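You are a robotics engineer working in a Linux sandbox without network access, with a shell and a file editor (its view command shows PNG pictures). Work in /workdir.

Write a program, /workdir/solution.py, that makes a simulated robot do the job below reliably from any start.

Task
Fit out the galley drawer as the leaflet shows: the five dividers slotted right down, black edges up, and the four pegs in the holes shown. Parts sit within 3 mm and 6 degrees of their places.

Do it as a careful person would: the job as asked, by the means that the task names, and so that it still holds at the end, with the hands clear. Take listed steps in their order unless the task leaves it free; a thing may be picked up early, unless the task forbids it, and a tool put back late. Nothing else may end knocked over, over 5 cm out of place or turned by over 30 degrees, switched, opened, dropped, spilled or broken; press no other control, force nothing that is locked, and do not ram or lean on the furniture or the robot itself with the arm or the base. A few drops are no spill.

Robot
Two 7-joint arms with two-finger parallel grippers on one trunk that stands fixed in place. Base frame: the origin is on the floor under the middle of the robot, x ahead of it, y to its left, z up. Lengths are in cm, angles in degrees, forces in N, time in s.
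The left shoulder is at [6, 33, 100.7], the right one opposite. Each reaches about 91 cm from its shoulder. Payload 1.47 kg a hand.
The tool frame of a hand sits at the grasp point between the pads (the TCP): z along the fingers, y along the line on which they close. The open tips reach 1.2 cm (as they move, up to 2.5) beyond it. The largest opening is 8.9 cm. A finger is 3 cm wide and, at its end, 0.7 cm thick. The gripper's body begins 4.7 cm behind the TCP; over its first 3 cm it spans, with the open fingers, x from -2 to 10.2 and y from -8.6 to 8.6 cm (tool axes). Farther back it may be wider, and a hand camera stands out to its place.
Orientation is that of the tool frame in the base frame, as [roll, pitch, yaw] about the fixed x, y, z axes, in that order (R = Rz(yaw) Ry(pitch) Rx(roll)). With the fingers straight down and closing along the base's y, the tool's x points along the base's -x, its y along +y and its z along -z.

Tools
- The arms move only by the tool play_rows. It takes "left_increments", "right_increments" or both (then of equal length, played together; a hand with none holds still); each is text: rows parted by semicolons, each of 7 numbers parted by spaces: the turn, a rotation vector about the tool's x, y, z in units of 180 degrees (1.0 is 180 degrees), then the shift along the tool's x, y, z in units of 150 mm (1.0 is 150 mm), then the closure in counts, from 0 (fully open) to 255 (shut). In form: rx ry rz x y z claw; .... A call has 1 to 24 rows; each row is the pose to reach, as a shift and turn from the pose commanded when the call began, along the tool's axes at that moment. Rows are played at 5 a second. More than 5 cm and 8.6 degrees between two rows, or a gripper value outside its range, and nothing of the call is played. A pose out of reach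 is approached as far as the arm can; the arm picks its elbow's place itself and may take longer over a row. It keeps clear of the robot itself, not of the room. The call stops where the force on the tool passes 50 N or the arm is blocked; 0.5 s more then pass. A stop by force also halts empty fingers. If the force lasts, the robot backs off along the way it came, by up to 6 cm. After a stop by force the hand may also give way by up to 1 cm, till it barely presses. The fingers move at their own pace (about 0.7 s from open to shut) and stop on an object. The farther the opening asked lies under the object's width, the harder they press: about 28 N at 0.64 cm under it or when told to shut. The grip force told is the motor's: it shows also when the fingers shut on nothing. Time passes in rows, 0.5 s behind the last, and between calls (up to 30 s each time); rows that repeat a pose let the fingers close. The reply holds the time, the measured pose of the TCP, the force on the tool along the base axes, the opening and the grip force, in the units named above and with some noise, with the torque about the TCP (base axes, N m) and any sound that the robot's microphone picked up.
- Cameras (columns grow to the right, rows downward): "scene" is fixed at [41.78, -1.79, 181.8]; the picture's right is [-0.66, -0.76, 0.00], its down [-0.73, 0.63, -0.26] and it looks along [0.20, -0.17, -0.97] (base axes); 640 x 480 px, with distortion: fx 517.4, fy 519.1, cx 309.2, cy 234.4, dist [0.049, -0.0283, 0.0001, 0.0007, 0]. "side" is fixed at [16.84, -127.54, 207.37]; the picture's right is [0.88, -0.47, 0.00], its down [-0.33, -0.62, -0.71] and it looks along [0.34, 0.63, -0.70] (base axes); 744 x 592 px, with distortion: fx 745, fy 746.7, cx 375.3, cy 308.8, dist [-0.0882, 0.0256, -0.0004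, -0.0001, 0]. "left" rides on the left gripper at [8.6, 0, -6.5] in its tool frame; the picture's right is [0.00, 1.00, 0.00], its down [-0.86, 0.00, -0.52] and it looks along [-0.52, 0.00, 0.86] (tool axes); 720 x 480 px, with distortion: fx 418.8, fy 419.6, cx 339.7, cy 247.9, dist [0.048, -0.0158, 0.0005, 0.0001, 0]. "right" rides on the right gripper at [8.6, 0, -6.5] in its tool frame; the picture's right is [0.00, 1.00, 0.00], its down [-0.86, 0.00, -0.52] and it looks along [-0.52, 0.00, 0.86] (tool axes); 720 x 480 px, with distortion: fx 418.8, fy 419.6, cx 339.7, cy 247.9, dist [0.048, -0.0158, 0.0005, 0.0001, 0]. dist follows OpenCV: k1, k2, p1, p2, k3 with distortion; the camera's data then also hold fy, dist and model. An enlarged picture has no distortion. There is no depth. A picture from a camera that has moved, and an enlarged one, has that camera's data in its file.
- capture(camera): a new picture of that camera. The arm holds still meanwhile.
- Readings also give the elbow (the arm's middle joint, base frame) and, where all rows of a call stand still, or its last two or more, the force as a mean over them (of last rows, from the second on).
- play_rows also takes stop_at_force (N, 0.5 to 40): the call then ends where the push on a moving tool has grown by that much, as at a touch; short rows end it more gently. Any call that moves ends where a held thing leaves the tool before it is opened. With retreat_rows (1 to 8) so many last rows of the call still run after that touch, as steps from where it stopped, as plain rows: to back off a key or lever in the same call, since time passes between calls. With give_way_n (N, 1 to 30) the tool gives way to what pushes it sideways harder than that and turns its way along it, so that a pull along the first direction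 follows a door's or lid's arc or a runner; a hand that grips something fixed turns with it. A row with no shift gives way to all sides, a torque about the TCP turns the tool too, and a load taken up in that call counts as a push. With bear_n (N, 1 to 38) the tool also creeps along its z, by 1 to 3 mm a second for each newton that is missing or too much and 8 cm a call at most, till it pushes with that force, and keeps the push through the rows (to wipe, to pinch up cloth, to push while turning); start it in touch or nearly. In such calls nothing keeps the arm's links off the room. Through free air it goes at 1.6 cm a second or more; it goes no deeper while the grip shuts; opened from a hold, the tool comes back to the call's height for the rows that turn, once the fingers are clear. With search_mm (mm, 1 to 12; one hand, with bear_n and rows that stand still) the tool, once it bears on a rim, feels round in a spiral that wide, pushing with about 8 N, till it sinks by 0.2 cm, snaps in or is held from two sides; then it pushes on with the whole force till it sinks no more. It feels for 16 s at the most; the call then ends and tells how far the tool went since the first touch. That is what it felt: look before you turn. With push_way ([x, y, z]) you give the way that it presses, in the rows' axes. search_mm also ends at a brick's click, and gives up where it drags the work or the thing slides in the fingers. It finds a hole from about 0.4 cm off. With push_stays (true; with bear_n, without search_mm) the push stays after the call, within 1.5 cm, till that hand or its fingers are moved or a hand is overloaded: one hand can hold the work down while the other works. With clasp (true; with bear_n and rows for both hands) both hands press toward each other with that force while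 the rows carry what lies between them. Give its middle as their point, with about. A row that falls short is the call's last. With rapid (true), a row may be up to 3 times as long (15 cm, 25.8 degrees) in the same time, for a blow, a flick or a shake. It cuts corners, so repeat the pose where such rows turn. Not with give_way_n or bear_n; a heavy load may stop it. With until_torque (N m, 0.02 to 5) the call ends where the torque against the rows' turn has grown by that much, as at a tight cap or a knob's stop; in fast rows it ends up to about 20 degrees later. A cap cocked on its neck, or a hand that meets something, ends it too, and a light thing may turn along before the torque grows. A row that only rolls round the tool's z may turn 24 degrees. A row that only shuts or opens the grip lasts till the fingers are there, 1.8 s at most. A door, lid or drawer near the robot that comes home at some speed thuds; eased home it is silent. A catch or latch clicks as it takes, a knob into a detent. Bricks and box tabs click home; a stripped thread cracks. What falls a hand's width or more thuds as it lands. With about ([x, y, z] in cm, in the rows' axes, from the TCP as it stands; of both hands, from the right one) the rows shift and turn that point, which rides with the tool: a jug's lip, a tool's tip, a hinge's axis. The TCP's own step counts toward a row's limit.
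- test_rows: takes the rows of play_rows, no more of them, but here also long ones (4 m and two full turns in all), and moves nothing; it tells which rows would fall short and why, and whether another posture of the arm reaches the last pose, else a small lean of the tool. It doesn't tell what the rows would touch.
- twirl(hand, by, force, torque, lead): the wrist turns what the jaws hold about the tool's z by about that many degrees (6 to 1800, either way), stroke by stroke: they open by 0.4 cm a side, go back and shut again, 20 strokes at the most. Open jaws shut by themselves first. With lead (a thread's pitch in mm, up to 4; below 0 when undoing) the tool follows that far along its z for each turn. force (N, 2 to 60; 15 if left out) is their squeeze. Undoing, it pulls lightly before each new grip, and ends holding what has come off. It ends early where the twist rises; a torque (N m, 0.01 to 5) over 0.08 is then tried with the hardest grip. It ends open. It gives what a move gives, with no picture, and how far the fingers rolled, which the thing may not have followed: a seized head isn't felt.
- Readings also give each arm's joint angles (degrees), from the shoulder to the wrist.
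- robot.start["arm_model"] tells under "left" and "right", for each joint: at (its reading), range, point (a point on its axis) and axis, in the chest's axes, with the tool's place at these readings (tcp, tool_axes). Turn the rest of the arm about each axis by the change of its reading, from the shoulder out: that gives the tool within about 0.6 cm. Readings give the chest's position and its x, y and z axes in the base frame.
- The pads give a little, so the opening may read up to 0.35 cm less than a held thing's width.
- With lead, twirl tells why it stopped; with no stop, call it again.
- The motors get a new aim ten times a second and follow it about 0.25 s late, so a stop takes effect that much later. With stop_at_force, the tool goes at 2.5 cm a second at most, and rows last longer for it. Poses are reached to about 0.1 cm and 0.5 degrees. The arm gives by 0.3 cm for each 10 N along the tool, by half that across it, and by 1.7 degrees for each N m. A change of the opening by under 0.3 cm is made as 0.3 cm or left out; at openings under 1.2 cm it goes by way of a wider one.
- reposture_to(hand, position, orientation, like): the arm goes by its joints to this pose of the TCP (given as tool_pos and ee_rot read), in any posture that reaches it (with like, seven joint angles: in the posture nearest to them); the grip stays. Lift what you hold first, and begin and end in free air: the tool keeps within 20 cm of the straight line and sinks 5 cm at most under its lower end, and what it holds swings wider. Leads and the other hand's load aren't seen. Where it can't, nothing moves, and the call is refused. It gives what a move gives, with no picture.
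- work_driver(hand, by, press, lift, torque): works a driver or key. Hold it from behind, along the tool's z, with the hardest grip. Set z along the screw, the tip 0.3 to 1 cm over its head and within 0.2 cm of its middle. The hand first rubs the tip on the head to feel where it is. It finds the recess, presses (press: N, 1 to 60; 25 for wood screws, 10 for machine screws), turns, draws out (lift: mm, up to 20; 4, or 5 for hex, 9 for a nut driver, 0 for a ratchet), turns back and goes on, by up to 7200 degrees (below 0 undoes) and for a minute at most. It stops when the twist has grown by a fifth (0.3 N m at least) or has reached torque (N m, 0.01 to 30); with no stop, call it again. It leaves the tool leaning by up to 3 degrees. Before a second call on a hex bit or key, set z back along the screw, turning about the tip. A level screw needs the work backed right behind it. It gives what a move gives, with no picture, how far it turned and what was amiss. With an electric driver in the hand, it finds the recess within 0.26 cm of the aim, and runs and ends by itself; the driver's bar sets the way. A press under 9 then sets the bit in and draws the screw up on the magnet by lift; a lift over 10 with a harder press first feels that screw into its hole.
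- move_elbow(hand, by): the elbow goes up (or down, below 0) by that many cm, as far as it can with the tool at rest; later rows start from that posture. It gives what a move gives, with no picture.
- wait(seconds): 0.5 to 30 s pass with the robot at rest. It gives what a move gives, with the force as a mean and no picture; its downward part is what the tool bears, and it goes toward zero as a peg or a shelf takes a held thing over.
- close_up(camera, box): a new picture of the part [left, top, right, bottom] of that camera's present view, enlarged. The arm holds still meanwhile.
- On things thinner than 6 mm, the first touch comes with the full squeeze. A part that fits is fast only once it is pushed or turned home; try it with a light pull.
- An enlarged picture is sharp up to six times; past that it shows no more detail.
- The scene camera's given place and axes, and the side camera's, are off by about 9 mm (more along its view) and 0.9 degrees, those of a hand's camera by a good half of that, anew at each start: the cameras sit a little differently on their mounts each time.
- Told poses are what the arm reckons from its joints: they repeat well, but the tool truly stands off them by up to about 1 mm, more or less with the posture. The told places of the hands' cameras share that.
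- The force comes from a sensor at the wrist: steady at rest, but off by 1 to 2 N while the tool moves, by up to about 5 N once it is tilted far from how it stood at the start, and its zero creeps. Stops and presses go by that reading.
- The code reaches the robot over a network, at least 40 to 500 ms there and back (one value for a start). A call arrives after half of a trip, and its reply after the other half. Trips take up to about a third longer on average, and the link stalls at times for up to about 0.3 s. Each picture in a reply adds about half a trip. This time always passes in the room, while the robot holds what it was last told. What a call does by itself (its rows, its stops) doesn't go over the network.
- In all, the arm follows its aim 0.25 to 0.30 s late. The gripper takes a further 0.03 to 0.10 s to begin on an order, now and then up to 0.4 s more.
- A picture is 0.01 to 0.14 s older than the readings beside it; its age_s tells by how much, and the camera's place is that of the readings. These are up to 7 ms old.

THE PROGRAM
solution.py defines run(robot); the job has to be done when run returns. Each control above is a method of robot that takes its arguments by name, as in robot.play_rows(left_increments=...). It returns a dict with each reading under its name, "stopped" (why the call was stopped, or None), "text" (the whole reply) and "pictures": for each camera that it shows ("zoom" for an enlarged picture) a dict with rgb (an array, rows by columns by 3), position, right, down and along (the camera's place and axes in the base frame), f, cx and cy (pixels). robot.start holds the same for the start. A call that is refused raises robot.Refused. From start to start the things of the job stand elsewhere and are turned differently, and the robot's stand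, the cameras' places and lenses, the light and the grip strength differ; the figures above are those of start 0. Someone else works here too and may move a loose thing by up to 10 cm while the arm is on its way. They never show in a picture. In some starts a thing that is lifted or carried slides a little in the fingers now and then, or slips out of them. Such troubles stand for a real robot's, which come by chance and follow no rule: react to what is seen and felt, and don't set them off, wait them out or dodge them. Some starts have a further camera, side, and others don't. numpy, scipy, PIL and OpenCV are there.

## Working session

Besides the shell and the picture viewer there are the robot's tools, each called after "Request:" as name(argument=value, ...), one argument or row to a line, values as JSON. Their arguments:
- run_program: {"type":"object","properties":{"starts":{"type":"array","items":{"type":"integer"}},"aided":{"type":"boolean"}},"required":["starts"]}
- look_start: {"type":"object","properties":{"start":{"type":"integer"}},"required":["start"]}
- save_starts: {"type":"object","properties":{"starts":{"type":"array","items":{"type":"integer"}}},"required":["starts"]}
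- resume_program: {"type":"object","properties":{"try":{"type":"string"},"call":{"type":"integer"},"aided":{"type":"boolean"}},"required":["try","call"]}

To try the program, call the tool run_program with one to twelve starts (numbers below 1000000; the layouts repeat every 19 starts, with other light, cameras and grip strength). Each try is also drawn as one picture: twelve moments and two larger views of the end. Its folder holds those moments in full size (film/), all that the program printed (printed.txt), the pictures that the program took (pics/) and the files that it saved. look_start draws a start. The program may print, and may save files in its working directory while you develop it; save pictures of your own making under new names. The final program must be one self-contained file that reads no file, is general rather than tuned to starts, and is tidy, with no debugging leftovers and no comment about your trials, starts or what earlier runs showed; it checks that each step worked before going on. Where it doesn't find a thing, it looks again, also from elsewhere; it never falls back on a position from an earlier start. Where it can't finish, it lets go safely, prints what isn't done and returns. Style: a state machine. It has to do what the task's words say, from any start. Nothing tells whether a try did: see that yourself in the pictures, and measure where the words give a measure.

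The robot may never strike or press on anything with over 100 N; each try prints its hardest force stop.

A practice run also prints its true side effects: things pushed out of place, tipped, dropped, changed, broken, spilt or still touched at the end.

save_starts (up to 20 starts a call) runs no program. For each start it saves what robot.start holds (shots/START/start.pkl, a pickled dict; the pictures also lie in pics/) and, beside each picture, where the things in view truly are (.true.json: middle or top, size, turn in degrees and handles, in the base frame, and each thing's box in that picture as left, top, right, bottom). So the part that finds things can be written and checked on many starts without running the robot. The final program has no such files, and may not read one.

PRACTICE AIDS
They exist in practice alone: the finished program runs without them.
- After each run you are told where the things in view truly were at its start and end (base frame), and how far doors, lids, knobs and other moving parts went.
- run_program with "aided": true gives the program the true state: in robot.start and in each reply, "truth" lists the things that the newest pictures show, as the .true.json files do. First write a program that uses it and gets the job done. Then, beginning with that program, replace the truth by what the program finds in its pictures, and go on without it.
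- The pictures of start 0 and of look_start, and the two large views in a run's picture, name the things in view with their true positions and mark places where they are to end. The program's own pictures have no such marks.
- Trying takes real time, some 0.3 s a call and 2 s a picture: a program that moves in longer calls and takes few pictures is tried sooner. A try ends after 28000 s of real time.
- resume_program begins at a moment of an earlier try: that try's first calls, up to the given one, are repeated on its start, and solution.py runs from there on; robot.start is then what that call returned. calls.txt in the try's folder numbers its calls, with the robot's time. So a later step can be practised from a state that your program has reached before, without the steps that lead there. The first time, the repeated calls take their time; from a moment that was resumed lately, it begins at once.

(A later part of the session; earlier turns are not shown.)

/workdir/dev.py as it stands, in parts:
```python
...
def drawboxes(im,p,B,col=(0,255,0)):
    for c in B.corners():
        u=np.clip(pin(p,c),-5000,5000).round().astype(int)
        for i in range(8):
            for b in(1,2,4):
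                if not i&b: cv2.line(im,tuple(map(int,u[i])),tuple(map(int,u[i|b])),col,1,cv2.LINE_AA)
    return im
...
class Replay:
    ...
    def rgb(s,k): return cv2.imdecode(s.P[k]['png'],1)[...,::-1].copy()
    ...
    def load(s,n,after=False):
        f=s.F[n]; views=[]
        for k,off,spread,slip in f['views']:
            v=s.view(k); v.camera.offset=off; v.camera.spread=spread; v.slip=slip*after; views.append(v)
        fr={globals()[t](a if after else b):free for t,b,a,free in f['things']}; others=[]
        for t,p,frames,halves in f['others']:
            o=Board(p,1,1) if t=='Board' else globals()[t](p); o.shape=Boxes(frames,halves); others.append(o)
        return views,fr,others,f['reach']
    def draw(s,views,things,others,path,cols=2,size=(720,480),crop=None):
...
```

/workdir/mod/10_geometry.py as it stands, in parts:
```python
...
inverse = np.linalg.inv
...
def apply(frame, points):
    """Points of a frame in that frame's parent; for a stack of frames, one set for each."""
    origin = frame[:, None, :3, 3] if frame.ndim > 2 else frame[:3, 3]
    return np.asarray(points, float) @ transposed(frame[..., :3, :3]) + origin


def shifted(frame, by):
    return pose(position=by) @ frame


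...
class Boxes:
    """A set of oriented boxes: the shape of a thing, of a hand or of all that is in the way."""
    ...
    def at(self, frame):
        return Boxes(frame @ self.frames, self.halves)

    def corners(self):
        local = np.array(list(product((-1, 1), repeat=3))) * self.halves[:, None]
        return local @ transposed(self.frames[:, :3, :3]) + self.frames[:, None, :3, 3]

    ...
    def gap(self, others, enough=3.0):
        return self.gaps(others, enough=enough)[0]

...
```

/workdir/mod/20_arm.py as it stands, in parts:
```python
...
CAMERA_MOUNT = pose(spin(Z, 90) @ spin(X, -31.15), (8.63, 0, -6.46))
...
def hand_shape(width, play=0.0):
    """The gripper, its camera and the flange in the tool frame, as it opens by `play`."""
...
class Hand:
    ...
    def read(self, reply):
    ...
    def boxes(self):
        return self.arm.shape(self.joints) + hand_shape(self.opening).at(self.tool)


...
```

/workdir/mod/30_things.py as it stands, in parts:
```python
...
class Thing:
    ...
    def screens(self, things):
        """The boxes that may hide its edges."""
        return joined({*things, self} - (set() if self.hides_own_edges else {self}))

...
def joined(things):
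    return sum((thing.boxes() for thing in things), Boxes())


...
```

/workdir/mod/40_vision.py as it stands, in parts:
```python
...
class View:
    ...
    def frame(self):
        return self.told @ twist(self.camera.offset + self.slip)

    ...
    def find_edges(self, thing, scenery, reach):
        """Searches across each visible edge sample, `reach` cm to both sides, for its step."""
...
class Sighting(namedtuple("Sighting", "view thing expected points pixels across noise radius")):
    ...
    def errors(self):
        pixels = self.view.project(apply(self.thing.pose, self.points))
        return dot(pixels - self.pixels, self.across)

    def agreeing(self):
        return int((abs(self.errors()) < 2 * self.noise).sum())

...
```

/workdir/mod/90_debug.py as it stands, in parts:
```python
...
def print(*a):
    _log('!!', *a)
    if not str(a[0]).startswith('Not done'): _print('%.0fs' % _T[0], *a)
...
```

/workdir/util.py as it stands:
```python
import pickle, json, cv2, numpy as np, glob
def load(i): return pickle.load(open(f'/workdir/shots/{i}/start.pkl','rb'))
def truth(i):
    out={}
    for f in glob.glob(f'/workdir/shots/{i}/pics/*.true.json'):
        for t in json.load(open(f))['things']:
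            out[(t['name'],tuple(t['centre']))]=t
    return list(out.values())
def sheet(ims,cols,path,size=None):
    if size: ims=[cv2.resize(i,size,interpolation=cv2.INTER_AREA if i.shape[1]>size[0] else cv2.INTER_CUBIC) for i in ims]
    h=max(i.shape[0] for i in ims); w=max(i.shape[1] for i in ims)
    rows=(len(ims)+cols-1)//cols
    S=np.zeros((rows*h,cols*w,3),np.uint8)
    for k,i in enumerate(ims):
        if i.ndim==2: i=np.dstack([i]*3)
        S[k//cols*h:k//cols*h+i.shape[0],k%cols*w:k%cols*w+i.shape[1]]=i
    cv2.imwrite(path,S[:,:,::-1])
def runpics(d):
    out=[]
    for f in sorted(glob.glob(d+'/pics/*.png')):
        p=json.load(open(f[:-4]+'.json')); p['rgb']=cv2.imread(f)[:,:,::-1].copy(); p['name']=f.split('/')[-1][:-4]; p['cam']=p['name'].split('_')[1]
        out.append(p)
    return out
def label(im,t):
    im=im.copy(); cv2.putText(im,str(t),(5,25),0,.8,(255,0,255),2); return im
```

Request:
run_program(
  starts=[0,9,3,5],
)

```text
start 0: the program ran to its end; ended at 825 s after 635 calls; force stops 0; side effects: galley cross2 is still touched; picture: runs/011_start0/film.png
truly, at the start (base frame, cm): galley drawer middle [70.3, -9.8, 77.9], turned -91.0 degrees; cross divider middle [74.7, 25.1, 76.9], turned 0.0 degrees; cross divider middle [74.6, 20.1, 76.9], turned 0.0 degrees; cross divider middle [74.6, 15.1, 76.9], turned 0.0 degrees; comb divider middle [72.0, -33.0, 76.9], turned 0.0 degrees; comb divider middle [72.0, -38.0, 76.9], turned 0.0 degrees; bowl peg middle [62.9, -52.7, 77.5], turned 5.0 degrees; bowl peg middle [73.6, -49.2, 77.5], turned -3.0 degrees; bowl peg middle [74.9, -54.4, 77.5], turned 72.0 degrees; bowl peg middle [89.7, -42.7, 77.5], turned 134.0 degrees; parts board middle [74.6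, 20.1, 74.9], turned -90.0 degrees
truly, at the end (base frame, cm): galley drawer middle [70.3, -9.8, 77.9], turned -91.0 degrees; cross divider middle [71.3, -13.8, 78.1], turned -1.0 degrees; cross divider middle [71.3, -19.9, 78.1], turned 179.0 degrees; cross divider middle [35.5, 42.9, 97.8], turned 0.0 degrees; comb divider middle [72.0, -33.0, 76.9], turned 0.0 degrees; comb divider middle [72.0, -38.0, 76.9], turned 0.0 degrees; bowl peg middle [62.9, -52.7, 77.5], turned 5.0 degrees; bowl peg middle [73.6, -49.2, 77.5], turned -3.0 degrees; bowl peg middle [74.9, -54.4, 77.5], turned 72.0 degrees; bowl peg middle [89.7, -42.7, 77.5], turned 134.0 degrees
302s insert: the cross divider is not in its place
531s insert: the cross divider does not go down
671s insert: the cross divider does not go down
814s insert: the cross divider does not go down
END t=825 cpu=107 setbacks=4 open=8

start 9: the program ran to its end; ended at 756 s after 699 calls; force stops 0; side effects: galley peg1 is still touched; picture: runs/011_start9/film.png
truly, at the start (base frame, cm): galley drawer middle [67.8, -2.7, 77.9], turned -91.0 degrees; cross divider middle [70.3, 33.3, 76.9], turned 16.0 degrees; cross divider middle [71.7, 28.5, 76.9], turned 16.0 degrees; cross divider middle [73.0, 23.7, 76.9], turned 16.0 degrees; comb divider middle [69.8, -29.5, 76.9], turned -9.0 degrees; comb divider middle [69.0, -34.5, 76.9], turned -9.0 degrees; bowl peg middle [77.3, -50.9, 77.5], turned 48.0 degrees; bowl peg middle [65.1, -40.2, 78.3], turned -99.0 degrees; bowl peg middle [69.5, -47.9, 75.0], turned 171.0 degrees; bowl peg middle [85.1, -29.8, 77.5], turned 46.0 degrees; parts board middle [71.7, 28.5, 74.9], turned -74.0 degrees
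truly, at the end (base frame, cm): galley drawer middle [67.8, -2.8, 77.9], turned -91.0 degrees; cross divider middle [68.7, -12.8, 78.1], turned -1.0 degrees; cross divider middle [68.8, -6.8, 78.1], turned -1.0 degrees; cross divider middle [69.0, -0.9, 78.1], turned -1.0 degrees; comb divider middle [65.2, -9.2, 78.1], turned -91.0 degrees; comb divider middle [72.4, -9.3, 78.1], turned -91.0 degrees; bowl peg middle [77.3, -50.9, 77.5], turned 48.0 degrees; bowl peg middle [33.3, -43.0, 98.3], turned -95.0 degrees; bowl peg middle [69.5, -47.9, 75.0], turned 171.0 degrees; bowl peg middle [85.1, -29.8, 77.5], turned 46.0 degrees; parts board middle [68.9, -35.0, 74.9], turned -99.0 degrees
528s insert: the peg does not go down
630s insert: the peg does not go down
743s insert: the peg does not go down
747s hand_over: there is no way to pass the peg over
END t=756 cpu=97 setbacks=4 open=4

start 3: the program ran to its end; ended at 373 s after 199 calls; force stops 0; side effects: none; picture: runs/011_start3/film.png
truly, at the start (base frame, cm): galley drawer middle [72.9, 5.8, 77.9], turned -93.0 degrees; cross divider middle [75.2, 42.6, 76.9], turned 13.0 degrees; cross divider middle [76.3, 37.7, 76.9], turned 13.0 degrees; cross divider middle [77.4, 32.8, 76.9], turned 13.0 degrees; comb divider middle [73.8, -17.4, 76.9], turned 2.0 degrees; comb divider middle [74.0, -22.4, 76.9], turned 2.0 degrees; bowl peg middle [60.6, -38.7, 77.5], turned 99.0 degrees; bowl peg middle [68.7, -34.6, 77.5], turned 67.0 degrees; bowl peg middle [76.1, -35.3, 77.5], turned -95.0 degrees; bowl peg middle [80.1, -40.6, 77.5], turned 25.0 degrees
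truly, at the end (base frame, cm): galley drawer middle [65.0, 5.7, 77.9], turned -93.0 degrees; cross divider middle [75.4, 35.0, 79.7], turned 15.0 degrees; cross divider middle [76.2, 37.8, 76.9], turned 13.0 degrees; cross divider middle [77.4, 32.8, 76.9], turned 13.0 degrees; comb divider middle [73.8, -17.4, 76.9], turned 2.0 degrees; comb divider middle [74.0, -22.4, 76.9], turned 2.0 degrees; bowl peg middle [60.6, -38.7, 77.5], turned 99.0 degrees; bowl peg middle [68.7, -34.6, 77.5], turned 67.0 degrees; bowl peg middle [76.1, -35.3, 77.5], turned -95.0 degrees; bowl peg middle [80.1, -40.6, 77.5], turned 25.0 degrees
185s carry: the cross divider has slipped from the fingers
253s pick: the cross divider is not where it was
302s choose: no cross divider can be brought to its place
359s choose: no cross divider can be brought to its place
END t=373 cpu=108 setbacks=4 open=9

start 5: the program ran to its end; ended at 905 s after 501 calls; force stops 0; side effects: none; picture: runs/011_start5/film.png
truly, at the start (base frame, cm): galley drawer middle [73.1, 10.7, 77.9], turned -84.0 degrees; cross divider middle [74.7, 44.2, 76.9], turned -1.0 degrees; cross divider middle [74.7, 39.2, 76.9], turned -1.0 degrees; cross divider middle [74.6, 34.2, 76.9], turned -1.0 degrees; comb divider middle [72.0, -13.0, 76.9], turned 0.0 degrees; comb divider middle [72.0, -18.0, 76.9], turned 0.0 degrees; bowl peg middle [56.5, -15.6, 77.5], turned 46.0 degrees; bowl peg middle [65.2, -30.9, 75.0], turned -179.0 degrees; bowl peg middle [69.9, -30.9, 77.5], turned -139.0 degrees; bowl peg middle [90.7, -24.6, 77.5], turned -167.0 degrees; parts board middle [72.0, -18.5, 74.9], turned -90.0 degrees
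truly, at the end (base frame, cm): galley drawer middle [65.3, 10.8, 77.9], turned -84.0 degrees; cross divider middle [67.3, 1.0, 78.1], turned 6.0 degrees; cross divider middle [66.7, 6.9, 78.1], turned 6.0 degrees; cross divider middle [66.1, 12.9, 78.1], turned 6.0 degrees; comb divider middle [70.6, 4.9, 78.1], turned -84.0 degrees; comb divider middle [63.4, 4.2, 78.1], turned -84.0 degrees; bowl peg middle [68.9, 24.7, 78.1], turned 18.0 degrees; bowl peg middle [65.2, -30.9, 75.0], turned -179.0 degrees; bowl peg middle [69.6, 17.8, 78.1], turned -73.0 degrees; bowl peg middle [60.9, 24.0, 78.1], turned -72.0 degrees
730s choose: no peg can be brought to its place
776s choose: no peg can be brought to its place
834s choose: no peg can be brought to its place
892s choose: no peg can be brought to its place
END t=905 cpu=130 setbacks=4 open=1
```

```bash
cd /workdir && ./lg 11 0 'not in its place' 22 1; echo; ./lg 11 0 'STATE insert' 0 32 3 | tail -34
```

```text
 255.8 repose left True [72. 25. 87.] dq 1 w 2.6
 255.8 repose left True [72. 25. 87.] dq 1 w 2.6
 257.1 fit#9 [38, 39, 40] cross 0.79/115/3 d=[0.02 -0.04 0.01 0.73 -0.03 -0.09]
 259.3 slide left True to [71.57 24.96 86.78] err [-0.05 0.01 -0.01] rot 0.17 F [-1.1 0.3 1.4] w 2.6 slack 21.5
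 264.6 slide left True to [72.64 25.07 79.35] err [0.07 -0.1 0.07] rot 0.24 F [-1.2 0.4 1.7] w 2.6 slack 19.5
 265.7 grip left 0 -> 0.64 [-1.4 0.2 1.6]
 269.5 slide left True to [72.71 24.97 86.63] err [-0.05 0.12 -0.05] rot 0.10 F [-1.1 0.3 1.] w 0.64 slack 20.4
 269.5 STATE carry
 270.6 repose left True [72. 25. 92.] dq 6 w 0.64
 273.6 repose left True [69. -14. 88.] dq 1 w 0.64
 273.6 STATE insert
 276.6 repose right True [60. -45. 99.] dq 2 w 1.59
 279.3 repose right True [59. -26. 94.] dq 48 w 1.59
 279.3 repose right True [59. -26. 94.] dq 48 w 1.59
 281.7 fit#10 [41, 42, 43, 44] drawe 0.88/512/4 d=[-0.04 -0.09 0. 0. 0. 0.03]
 281.7 fit#11 [41, 42, 43, 44] drawe 0.88/514/4 d=[0.01 0.1 0. 0. -0. -0.07] cross 0.85/100/4 d=[-0.01 -0.04 -0.02 0.12 -0.34 0.39]
 285.9 slide left True to [69.33 -13.76 86.6] err [-0.08 -0.07 0.06] rot 0.27 F [-1.1 0.6 1.2] w 0.64 slack 6.2
 295.8 slide left True to [69.25 -13.83 80.51] err [0.04 0.01 0.13] rot 0.08 F [-1. 0.6 3.1] w 0.64 slack 5.9
 296.9 grip left 1.6 -> 1.59 [-1. 0.4 1.5]
 300.6 slide left True to [68.24 -13.83 87.91] err [-0.12 -0.04 0.] rot 0.10 F [-1.1 0.5 1.2] w 1.59 slack 6.8
 301.8 fit#12 [45, 46, 47, 48] drawe 0.87/571/4 d=[0. -0.14 -0. -0. -0. 0.07]
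 301.8 fit#13 [45, 46, 47, 48] drawe 0.88/571/4 d=[-0. -0.01 0. -0. -0. 0.01] cross 0.44/71/2 d=[-0.02 -0. -0.04 0.34 -0.12 -0.12]
 301.8 !! insert: the cross divider is not in its place
 301.8 STATE recover

--
 395.0 STATE insert
 398.1 repose right True [60. -46. 99.] dq 4 w 1.59
 400.8 repose right True [59. -26. 94.] dq 48 w 1.59
 400.8 repose right True [59. -26. 94.] dq 48 w 1.59
 403.2 fit#16 [61, 62, 63, 64] drawe 0.87/506/4 d=[-0.01 -0.1 -0. -0. -0. 0.01]
 403.2 fit#17 [61, 62, 63, 64] drawe 0.86/496/4 d=[-0.08 0.05 0. 0. -0. -0.04] cross 0.81/96/4 d=[-0.02 -0.02 -0.34 0.06 0.42 0.18]
 407.6 slide left True to [69.15 -13.79 86.5] err [0.08 0.06 -0.05] rot 0.47 F [-1. 0.6 1.1] w 0.64 slack 6.1
 411.0 STOP play_rows stopped in row 14 (left hand): the force on the tool changed by as much as was asked; the commanded pose now lies on the row's line, as far along as the tool got
 411.0 slide left False to [69.23 -13.73 80.41] err [0.01 -0.1 5.11] rot 0.32 F [-1. 0.5 2.2] w 0.64 slack 6.1
 412.6 slide left True to [69.23 -13.73 86.45] err [-0.04 0.05 -0.01] rot 0.43 F [-0.8 0.4 0.9] w 0.64 slack 6.1
 413.8 fit#18 [65, 66, 67, 68] drawe 0.87/497/4 d=[0.07 -0.05 -0. -0. -0. 0.04]
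 413.8 fit#19 [65, 66, 67, 68] drawe 0.85/487/4 d=[-0.06 0.04 0. -0. -0. -0.02] cross 0.83/95/4 d=[0.08 0.02 -0.51 0. -0.28 0.23]
 416.8 slide left True to [69.17 -13.78 86.5] err [0.03 0.03 0.03] rot 0.13 F [-0.8 0.5 1.] w 0.64 slack 6.4
 418.0 fit#20 [69, 70, 71, 72] drawe 0.88/503/4 d=[0.07 -0.05 -0. -0. -0. 0.02]
 418.0 fit#21 [69, 70, 71, 72] drawe 0.87/496/4 d=[-0.07 0.05 0. -0. -0. -0.03] cross 0.80/94/4 d=[-0.03 0.01 -0.41 0.04 0.32 0.23]
 420.9 slide left True to [69.18 -13.77 86.53] err [0.01 0. 0.] rot 0.30 F [-1. 0.6 1.2] w 0.64 slack 6.3
 424.2 STOP play_rows stopped in row 13 (left hand): the force on the tool changed by as much as was asked; the commanded pose now lies on the row's line, as far along as the tool got
 424.2 slide left False to [69.19 -13.77 80.42] err [0.01 -0.06 5.09] rot 0.10 F [-0.9 0.5 2.4] w 0.64 slack 6.2
 425.5 slide left True to [69.19 -13.77 86.53] err [-0.06 0.03 -0.05] rot 0.08 F [-0.8 0.6 1.] w 0.64 slack 6.4
 426.7 fit#22 [73, 74, 75, 76] drawe 0.88/511/4 d=[0.07 -0.05 -0. -0. -0. 0.03]
 426.7 fit#23 [73, 74, 75, 76] drawe 0.87/500/4 d=[-0.07 0.05 0. -0. -0. -0.02] cross 0.82/95/4 d=[0.06 0.01 -0.47 0. -0.3 0.16]
 429.4 slide left True to [69.31 -13.77 86.49] err [-0.03 0.07 0.01] rot 0.11 F [-0.9 0.3 0.8] w 0.64 slack 6.5
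 432.6 STOP play_rows stopped in row 12 (left hand): the force on the tool changed by as much as was asked; the commanded pose now lies on the row's line, as far along as the tool got
 432.6 slide left False to [69.28 -13.7 80.39] err [-0.01 -0.07 5.14] rot 0.08 F [-0.8 0.3 2.] w 0.64 slack 6.4
 433.9 slide left True to [69.28 -13.7 86.5] err [-0.02 0.06 -0.09] rot 0.10 F [-1.1 0.4 0.8] w 0.64 slack 6.5
 435.1 fit#24 [77, 78, 79, 80] drawe 0.87/496/4 d=[0.06 -0.05 -0. -0. -0. 0.02]
 435.1 fit#25 [77, 78, 79, 80] drawe 0.86/486/4 d=[-0. 0.08 0. -0. -0. -0.03] cross 0.86/100/4 d=[0.04 0.04 -0.39 0.04 0.73 0.34]
 437.8 slide left True to [69.16 -13.63 86.49] err [-0.04 -0.01 0.01] rot 0.15 F [-0.9 0.4 0.9] w 0.64 slack 6.6
 441.1 STOP play_rows stopped in row 13 (left hand): the force on the tool changed by as much as was asked; the commanded pose now lies on the row's line, as far along as the tool got
 441.1 slide left False to [69.12 -13.64 80.39] err [0.07 -0.11 5.11] rot 0.10 F [-1.2 0.5 1.8] w 0.64 slack 6.5
 442.5 slide left True to [69.12 -13.64 86.5] err [0.02 0.03 -0.05] rot 0.10 F [-0.8 0.4 1.] w 0.64 slack 6.6
 443.7 fit#26 [81, 82, 83, 84] drawe 0.88/508/4 d=[0. -0.07 -0. -0. -0. 0.01]
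 443.7 fit#27 [81, 82, 83, 84] drawe 0.87/501/4 d=[-0.06 0.05 0. 0. -0. -0.02] cross 0.82/95/4 d=[0.11 0.01 -0.4 0.02 0.78 0.32]
```

View /workdir/runs/011_start3/film.png

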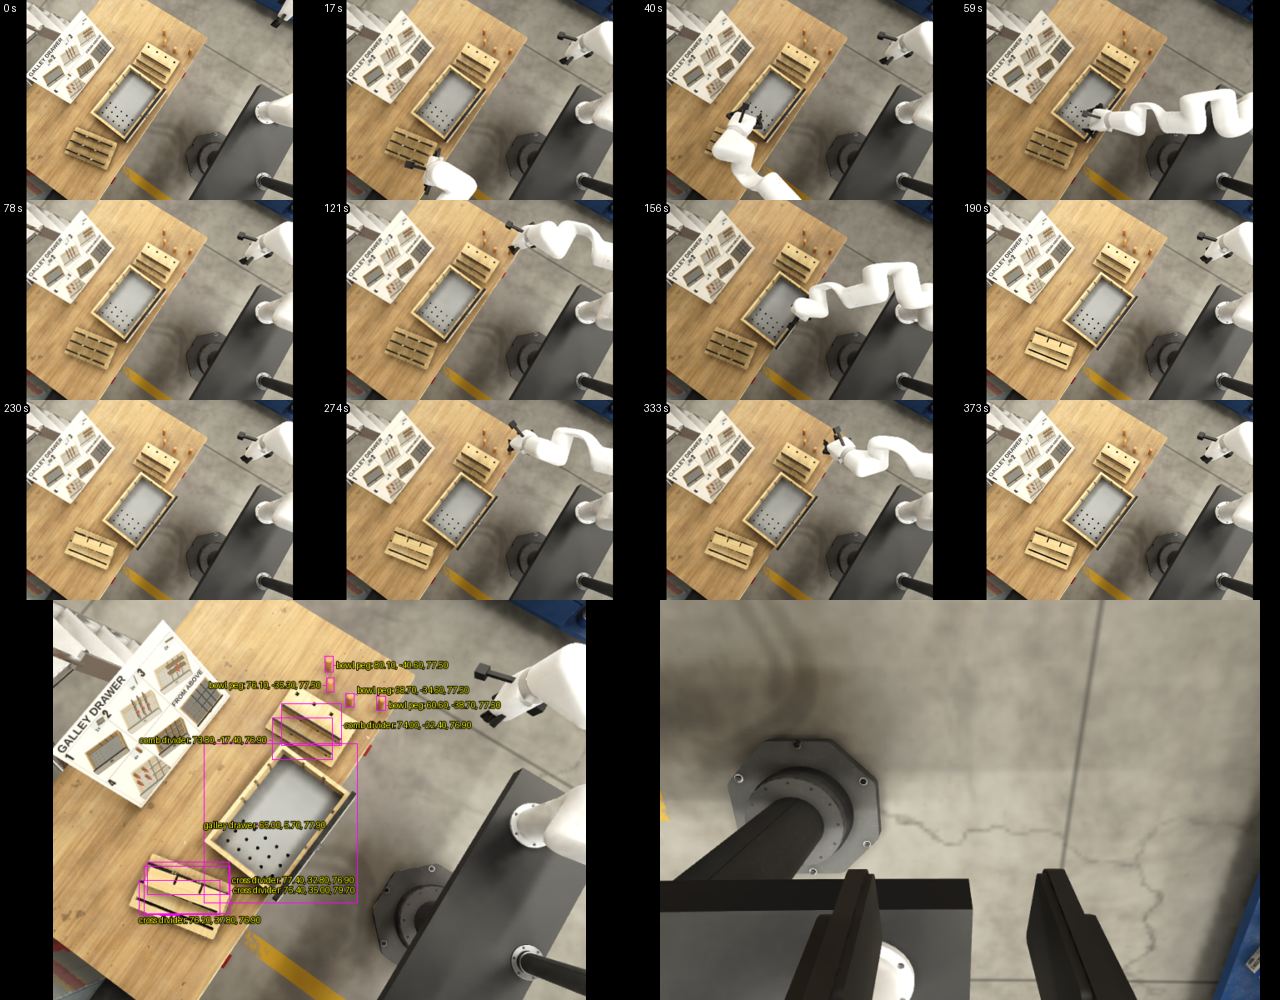

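```bash
cd /workdir && cat > tmp/a1.py <<'EOF'
exec(open('/workdir/dev.py').read())
R=Replay(11,0); views,fr,others,reach=R.load(13,True)
part=[t for t in fr if type(t) is Cross][0]
R.draw(views,list(fr),others,'tmp/a.png',crop=part.boxes().corners()[0],size=(600,400))
for v in views:
    s=v.find_edges(part,part.screens([*fr,*others]),0.06); print(v.camera.name,s.expected,len(s.points),s.agreeing(), np.median(abs(s.errors())))
EOF
python tmp/a1.py; ./lg 11 9 'STATE pick' 0 45 6 | tail -46 | grep -v repose | cut -c1-190
```

```text
left 46 32 20 0.1931545171427692
right 56 3 1 2.0357334877148485
scene 15 14 13 0.20771839174300638
side 46 46 39 0.0632431930227483
 412.1 STATE pick right peg at (-13.5, 4) in the drawer cost 2.8 tool [-1.28 0. 3.] [0.91 -0. -0.42]
 414.5 grip right 4.0 -> 4.02 [0. 0.5 0.2]
 420.5 fit#28 [78, 79, 80] peg 0.95/138/3 d=[-0.02 0.06 0. -0.17 -0.08 -0.]
 421.7 slide right True to [57.47 -40.29 84.1] err [-0.08 0.07 -0.05] rot 0.21 F [-0.7 0.7 0.5] w 4.02 slack 35.8
 425.9 slide right True to [63.82 -40.29 81.15] err [0.08 -0.04 0.01] rot 0.21 F [-0.4 0.4 0.3] w 4.02 slack 28.7
 427.1 grip right 0 -> 1.95 [-0.4 0.3 0.6]
 430.6 slide right True to [63.89 -40.36 88.36] err [-0.02 0.05 0.05] rot 0.10 F [-0.7 0.3 0.2] w 1.95 slack 31.0
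 430.6 STATE carry
 432.7 REFUSED reposture_to it found no way there; nothing moved [-6. 25. 13. 119. 26. -8. -47.] [-2. 22. 29. 97. 71. 39. -102.]
 437.1 STATE insert
 444.0 fit#29 [81, 82, 83, 84] drawe 0.96/377/4 d=[-0.01 0. 0. -0. -0. -0.03]
 444.0 fit#30 [81, 82, 83, 84] drawe 0.97/375/4 d=[-0.02 0.01 0. 0. -0. 0.01] peg 0.78/130/3 d=[0.02 -0.07 0. 0.5 -0.2 0.]
 448.7 slide right True to [72.69 9.51 83.52] err [-0.03 -0. 0.] rot 0.04 F [-0.3 0.1 -0.3] w 1.95 slack 6.6
 449.7 fit#31 [85, 86, 87, 88] drawe 0.95/379/4 d=[0.01 0. 0. -0. -0. -0.]
 449.7 fit#32 [85, 86, 87, 88] drawe 0.95/377/4 d=[0. 0.01 0. -0. -0. 0.01] peg 0.84/116/4 d=[0.01 -0.02 0.12 1.06 -0.18 0.]
 452.2 slide right True to [72.7 9.47 82.29] err [-0.04 0.04 -0.01] rot 0.00 F [-0.4 0.3 -0.2] w 1.95 slack 6.4
 454.3 STOP play_rows stopped in row 8 (right hand): the force on the tool changed by as much as was asked; the commanded pose now lies on the row's line, as far along as the tool got
 454.3 slide right False to [72.66 9.51 80.79] err [0.06 0.04 1.17] rot 0.95 F [-1.1 0.8 2.] w 1.95 slack 6.3
 455.1 slide right True to [72.66 9.51 82.28] err [-0.04 -0.03 -0.06] rot 0.79 F [-0.8 1.2 1.4] w 1.95 slack 6.3
 456.2 fit#33 [89, 90, 91, 92] drawe 0.94/377/4 d=[0. -0.01 0. -0. -0. -0.02]
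 456.2 fit#34 [89, 90, 91, 92] drawe 0.94/377/4 d=[-0. 0.01 0. -0. -0. 0.] peg 0.73/99/4 d=[0.03 0.01 0.01 1.38 -0.7 -0.01]
 457.8 slide right True to [72.71 9.39 82.25] err [0. -0.02 0.02] rot 0.10 F [-1.4 2. 1.3] w 1.95 slack 6.3
 459.9 STOP play_rows stopped in row 7 (right hand): the force on the tool changed by as much as was asked; the commanded pose now lies on the row's line, as far along as the tool got
 459.9 slide right False to [72.71 9.37 80.75] err [0.04 -0.01 1.43] rot 0.73 F [-1.7 1.1 2.7] w 1.95 slack 6.3
 460.7 slide right True to [72.71 9.37 82.27] err [0.01 -0.04 0.08] rot 0.62 F [-0.9 1.7 2.5] w 1.95 slack 6.2
 461.8 fit#35 [93, 94, 95, 96] drawe 0.95/380/4 d=[-0. -0. 0. -0. -0. 0.01]
 461.8 fit#36 [93, 94, 95, 96] drawe 0.95/381/4 d=[0.01 0. 0. -0. -0. -0.] peg 0.78/107/4 d=[-0.01 -0. 0.01 2.16 -0.49 -0.03]
 463.6 slide right True to [72.87 9.52 82.29] err [-0.05 0.01 -0.22] rot 0.35 F [-0.4 0.5 0.1] w 1.95 slack 5.9
 465.6 STOP play_rows stopped in row 7 (right hand): the force on the tool changed by as much as was asked; the commanded pose now lies on the row's line, as far along as the tool got
 465.6 slide right False to [72.82 9.53 80.79] err [0.06 0.07 1.23] rot 0.56 F [-1.1 0.4 1.9] w 1.95 slack 6.0
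 466.3 slide right True to [72.82 9.53 82.07] err [-0.07 0.03 -0.02] rot 0.13 F [-0.9 1.3 2.4] w 1.95 slack 6.0
 467.4 fit#37 [97, 98, 99, 100] drawe 0.94/371/4 d=[0. -0.01 0. -0. -0. -0.01]
 467.4 fit#38 [97, 98, 99, 100] drawe 0.94/371/4 d=[-0.01 0.01 0. -0. -0. 0.01] peg 0.76/97/3 d=[0.03 0.05 0.05 0.89 -0.08 -0.]
 469.0 slide right True to [72.77 9.65 82.29] err [-0.01 -0.18 -0.15] rot 0.32 F [-0.7 0.5 -0.1] w 1.95 slack 6.0
```

View /workdir/tmp/a.png

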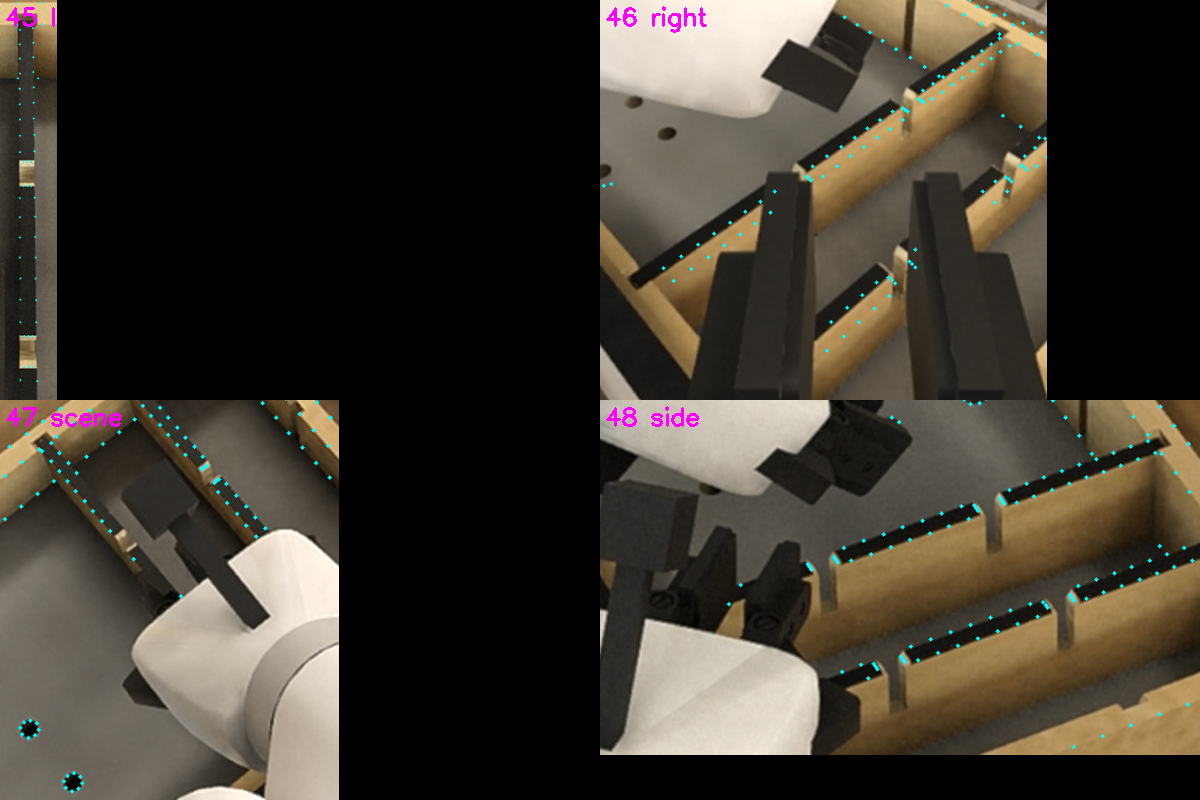

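```bash
cd /workdir && cat > tmp/a1.py <<'EOF'
exec(open('/workdir/dev.py').read())
R=Replay(11,0)
for n in (10,11,12,13,16,17):
    for k,off,spread,slip in R.F[n]['views'][:2]: print(n,k,R.P[k]['cam'],'slip',slip)
for k,off,spread,slip in R.F[13]['views']: print(R.P[k]['cam'],'off',off,'sd',np.sqrt(np.diag(spread)))
print(R.P[42]['position'],R.P[46]['position'],R.P[42]['along'],R.P[46]['along'],R.P[46].get('age_s'))
R=Replay(11,9); views,fr,others,reach=R.load(34,True)
part=[t for t in fr if type(t) is Peg][0]; d=[t for t in fr if type(t) is Drawer][0]
R.draw(views,list(fr),others,'tmp/a.png',crop=np.r_[part.boxes().corners()[0],apply(d.pose,[(-13.5,4,1.6)])],size=(600,450))
EOF
python tmp/a1.py; grep CAL runs/011_start*/log.txt | cut -c1-260
```

```text
10 41 left slip [ 0.09  0.05  0.02 -0.02  0.04  0.01]
10 42 right slip [-0.07 -0.05  0.45  0.2  -0.06 -0.11]
11 41 left slip [-0.01  0.08  0.02  0.05  0.08  0.08]
11 42 right slip [ 0.01 -0.05  0.31  0.11 -0.    0.05]
12 45 left slip [ 0.11  0.05  0.04 -0.04  0.05  0.01]
12 46 right slip [-0.19 -0.16  0.4   0.24 -0.21 -0.07]
13 45 left slip [ 0.09  0.06  0.03 -0.03  0.11  0.02]
13 46 right slip [-0.19 -0.15  0.41  0.24 -0.2  -0.07]
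16 61 left slip [ 0.15  0.04  0.05  0.03  0.02 -0.  ]
16 62 right slip [-0.21 -0.15  0.36  0.24 -0.26 -0.08]
17 61 left slip [0.08 0.15 0.02 0.08 0.07 0.04]
17 62 right slip [ 0.03  0.01  0.98  0.21  0.03 -0.04]
left off [-0.42 -0.42  0.98  0.54  0.44 -0.01] sd [0.08 0.08 0.12 0.1  0.11 0.17]
right off [-0.23 -0.13 -0.07  0.25 -0.33  0.08] sd [0.07 0.07 0.12 0.1  0.11 0.18]
scene off [ 0.5   0.67  1.15  0.34 -0.79  0.59] sd [0.32 0.35 0.13 0.18 0.17 0.17]
side off [-0.27  0.1   0.17 -0.57  0.24 -0.  ] sd [0.47 0.26 0.16 0.08 0.15 0.14]
[ 54.92 -29.98 103.7 ] [ 54.91 -29.98 103.7 ] [ 0.54  0.54 -0.65] [ 0.54  0.54 -0.65] 0.109
runs/011_start0/log.txt:  80.1 CAL [71.37 -9.85 74.06] scene [ 0.5   0.67  1.15  0.34 -0.79  0.59] side [-0.27  0.1   0.17 -0.57  0.24 -0.  ] right [-0.23 -0.13 -0.07  0.25 -0.33  0.08] left [-0.42 -0.42  0.98  0.54  0.44 -0.01]
runs/011_start3/log.txt:  77.7 CAL [73.88  5.72 73.94] scene [ 1.29 -0.6   0.52  0.88 -0.84 -0.38] left [ 0.22 -0.49  0.2  -0.45  0.07  0.56] right [-0.44 -0.2   1.1  -0.08  0.15 -0.01] side [-0.19 -0.4  -0.88  0.    0.25 -0.45]
runs/011_start5/log.txt:  79.5 CAL [74.18 10.78 74.04] side [ 0.45 -0.19 -1.17 -0.36  0.3  -0.18] right [-0.34 -0.43  0.81 -0.32 -0.74 -0.08] scene [-0.11  0.36  0.16 -0.88 -0.29  1.29] left [ 0.22 -0.39  1.13  0.32 -0.42  0.06]
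runs/011_start9/log.txt:  75.7 CAL [68.82 -2.68 73.94] left [ 0.42 -0.19 -1.07 -0.22 -0.14  0.85] right [ 0.16 -0.35  0.01 -0.3  -0.08  0.24] scene [-0.31 -0.2  -1.37 -0.74 -0.5   0.12] side [-0.19  0.23 -0.72 -0.03 -0.12 -0.33]
```

View /workdir/tmp/a.png

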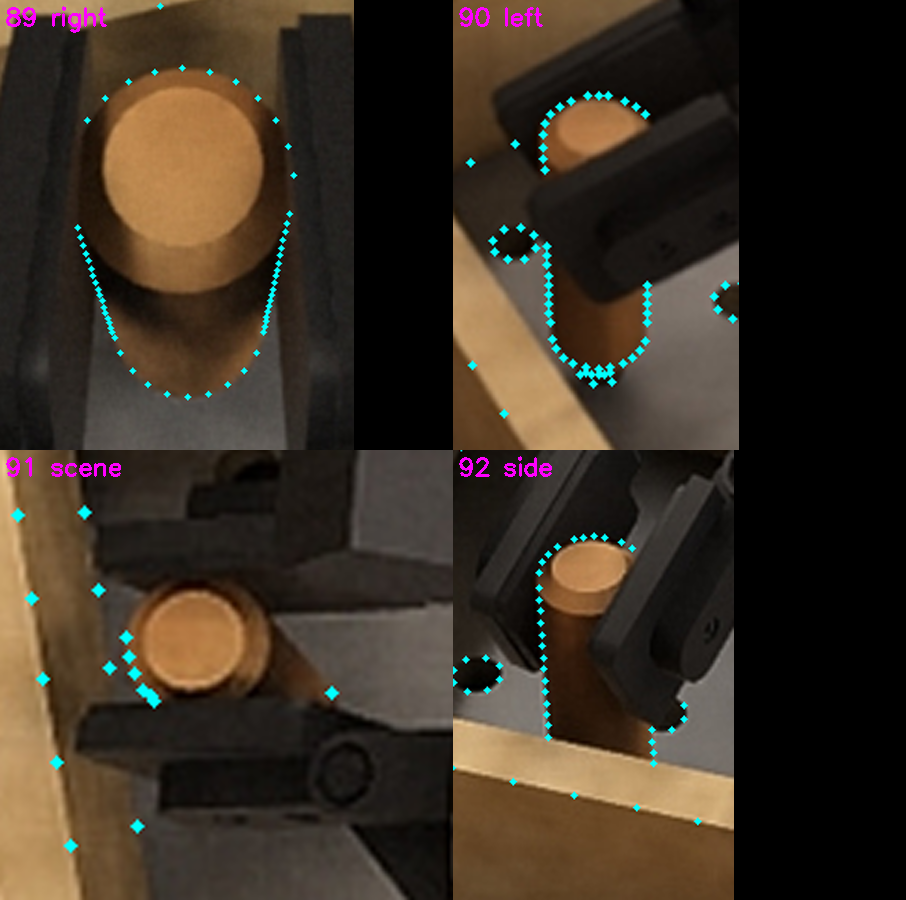

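```bash
cd /workdir && cat > tmp/a1.py <<'EOF'
exec(open('/workdir/dev.py').read())
R=Replay(11,9); views,fr,others,reach=R.load(34,True)
part=[t for t in fr if type(t) is Peg][0]; d=[t for t in fr if type(t) is Drawer][0]
tool=views[0].told@inverse(CAMERA_MOUNT); print(tool, inverse(d.pose)@tool)
H=hand_shape(1.95)
for dz in (0,-0.4,-1.4):
    T=shifted(tool,dz*Z)
    print(dz,[round(Boxes(H.frames[k:k+1],H.halves[k:k+1]).at(T).gap(d.boxes()+joined([o for o in others if isinstance(o,Divider)])),2) for k in range(len(H.frames))])
ims=[]
for v in views[1:]:
    p=dict(position=v.frame[:3,3],right=v.frame[:3,0],down=v.frame[:3,1],along=v.frame[:3,2],f=v.focal[0],cx=v.centre[0],cy=v.centre[1])
    ims.append(drawboxes(R.rgb(v.index),p,H.at(tool)))
sheet(ims[::2],2,'tmp/a.png')
R=Replay(11,0); views,fr,others,reach=R.load(12,True)
R.draw(views[1:2],list(fr),others,'tmp/b.png',cols=1,size=(1080,720))
EOF
python tmp/a1.py; grep CAL runs/010_start{0,3,9}/log.txt | cut -c1-260; ./lg 11 0 CAL 16 0 | grep -v repose
```

```text
[[ 0.11  0.96  0.24 72.57]
 [ 0.39 -0.27  0.88  9.42]
 [ 0.91 -0.01 -0.41 82.2 ]
 [ 0.    0.    0.    1.  ]] [[ -0.39   0.25  -0.88 -12.2 ]
 [  0.11   0.97   0.23   3.62]
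 [  0.91  -0.01  -0.41   8.26]
 [  0.     0.     0.     1.  ]]
0 [np.float64(2.65), np.float64(1.29), np.float64(3.0), np.float64(3.0), np.float64(3.0), np.float64(1.22), np.float64(2.51), np.float64(3.0), np.float64(3.0), np.float64(1.85), np.float64(3.0), np.float64(3.0), np.float64(2.39)]
-0.4 [np.float64(2.28), np.float64(0.9), np.float64(3.0), np.float64(3.0), np.float64(3.0), np.float64(1.06), np.float64(2.36), np.float64(3.0), np.float64(3.0), np.float64(1.69), np.float64(3.0), np.float64(3.0), np.float64(2.34)]
-1.4 [np.float64(1.37), np.float64(-0.1), np.float64(3.0), np.float64(3.0), np.float64(2.71), np.float64(0.67), np.float64(1.96), np.float64(3.0), np.float64(2.75), np.float64(1.3), np.float64(2.76), np.float64(3.0), np.float64(1.97)]
runs/010_start0/log.txt:  61.8 CAL [71.38 -9.84 74.05] scene [ 0.47  0.82  1.14  0.42 -0.78  0.59] left [-0.43 -0.42  0.98  0.55  0.44 -0.01] side [-0.25  0.13  0.21 -0.56  0.24 -0.02] right [-0.23 -0.12 -0.07  0.27 -0.31  0.08]
runs/010_start3/log.txt:  57.5 CAL [73.89  5.73 73.97] left [ 0.2  -0.51  0.19 -0.46  0.09  0.58] scene [ 1.14 -0.44  0.46  0.96 -0.78 -0.37] side [-0.18 -0.38 -0.9   0.02  0.24 -0.43] right [-0.45 -0.22  1.07 -0.08  0.15 -0.  ]
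runs/010_start9/log.txt:  56.9 CAL [68.82 -2.67 73.95] side [-0.17  0.22 -0.74 -0.04 -0.14 -0.33] left [ 0.41 -0.2  -1.08 -0.23 -0.15  0.84] right [ 0.16 -0.35  0.02 -0.28 -0.07  0.22] scene [-0.31 -0.25 -1.38 -0.76 -0.5   0.11]
 80.1 search [3] dra[71.6 -9.8 74.] 0.90/266/1
 80.1 search [4] dra[71.3 -9. 74.] 0.93/240/1
 80.1 search [5] dra[70.9 -10.3 74.] 0.90/273/1
 80.1 search [6] dra[70.3 -9.9 74.] 0.95/261/1
 80.1 search [7] dra[70.8 -10.1 74.] 0.87/279/1
 80.1 search [8] dra[70.6 -9.3 74.] 0.95/275/1
 80.1 search [9] dra[70.9 -9.3 74.] 0.94/272/1
 80.1 search [10] dra[71.1 -10. 74.] 0.89/287/1
 80.1 search [11] dra[71.3 -10.1 74.] 0.94/270/1
 80.1 search [12] dra[71.3 -10.1 74.] 0.88/275/1
 80.1 search [13] dra[71.6 -10.1 74.] 0.96/269/1
 80.1 search [14] dra[71.6 -10. 74.] 0.86/240/1
 80.1 search [15] dra[71.5 -9.8 74.] 0.92/270/1
 80.1 search [16] dra[71.4 -9. 74.] 0.92/239/1
 80.1 fit#0 [3, 4, 5, 6, 7, 8, 9, 10, 11, 12, 13, 14, 15, 16] drawe 0.92/3743/14 d=[-1.54 -0.41 0.06 -0. -0.03 -0.01]
 80.1 CAL [71.37 -9.85 74.06] scene [0.5 0.67 1.15 0.34 -0.79 0.59] side [-0.27 0.1 0.17 -0.57 0.24 -0.] right [-0.23 -0.13 -0.07 0.25 -0.33 0.08] left [-0.42 -0.42 0.98 0.54 0.44 -0.01]
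```

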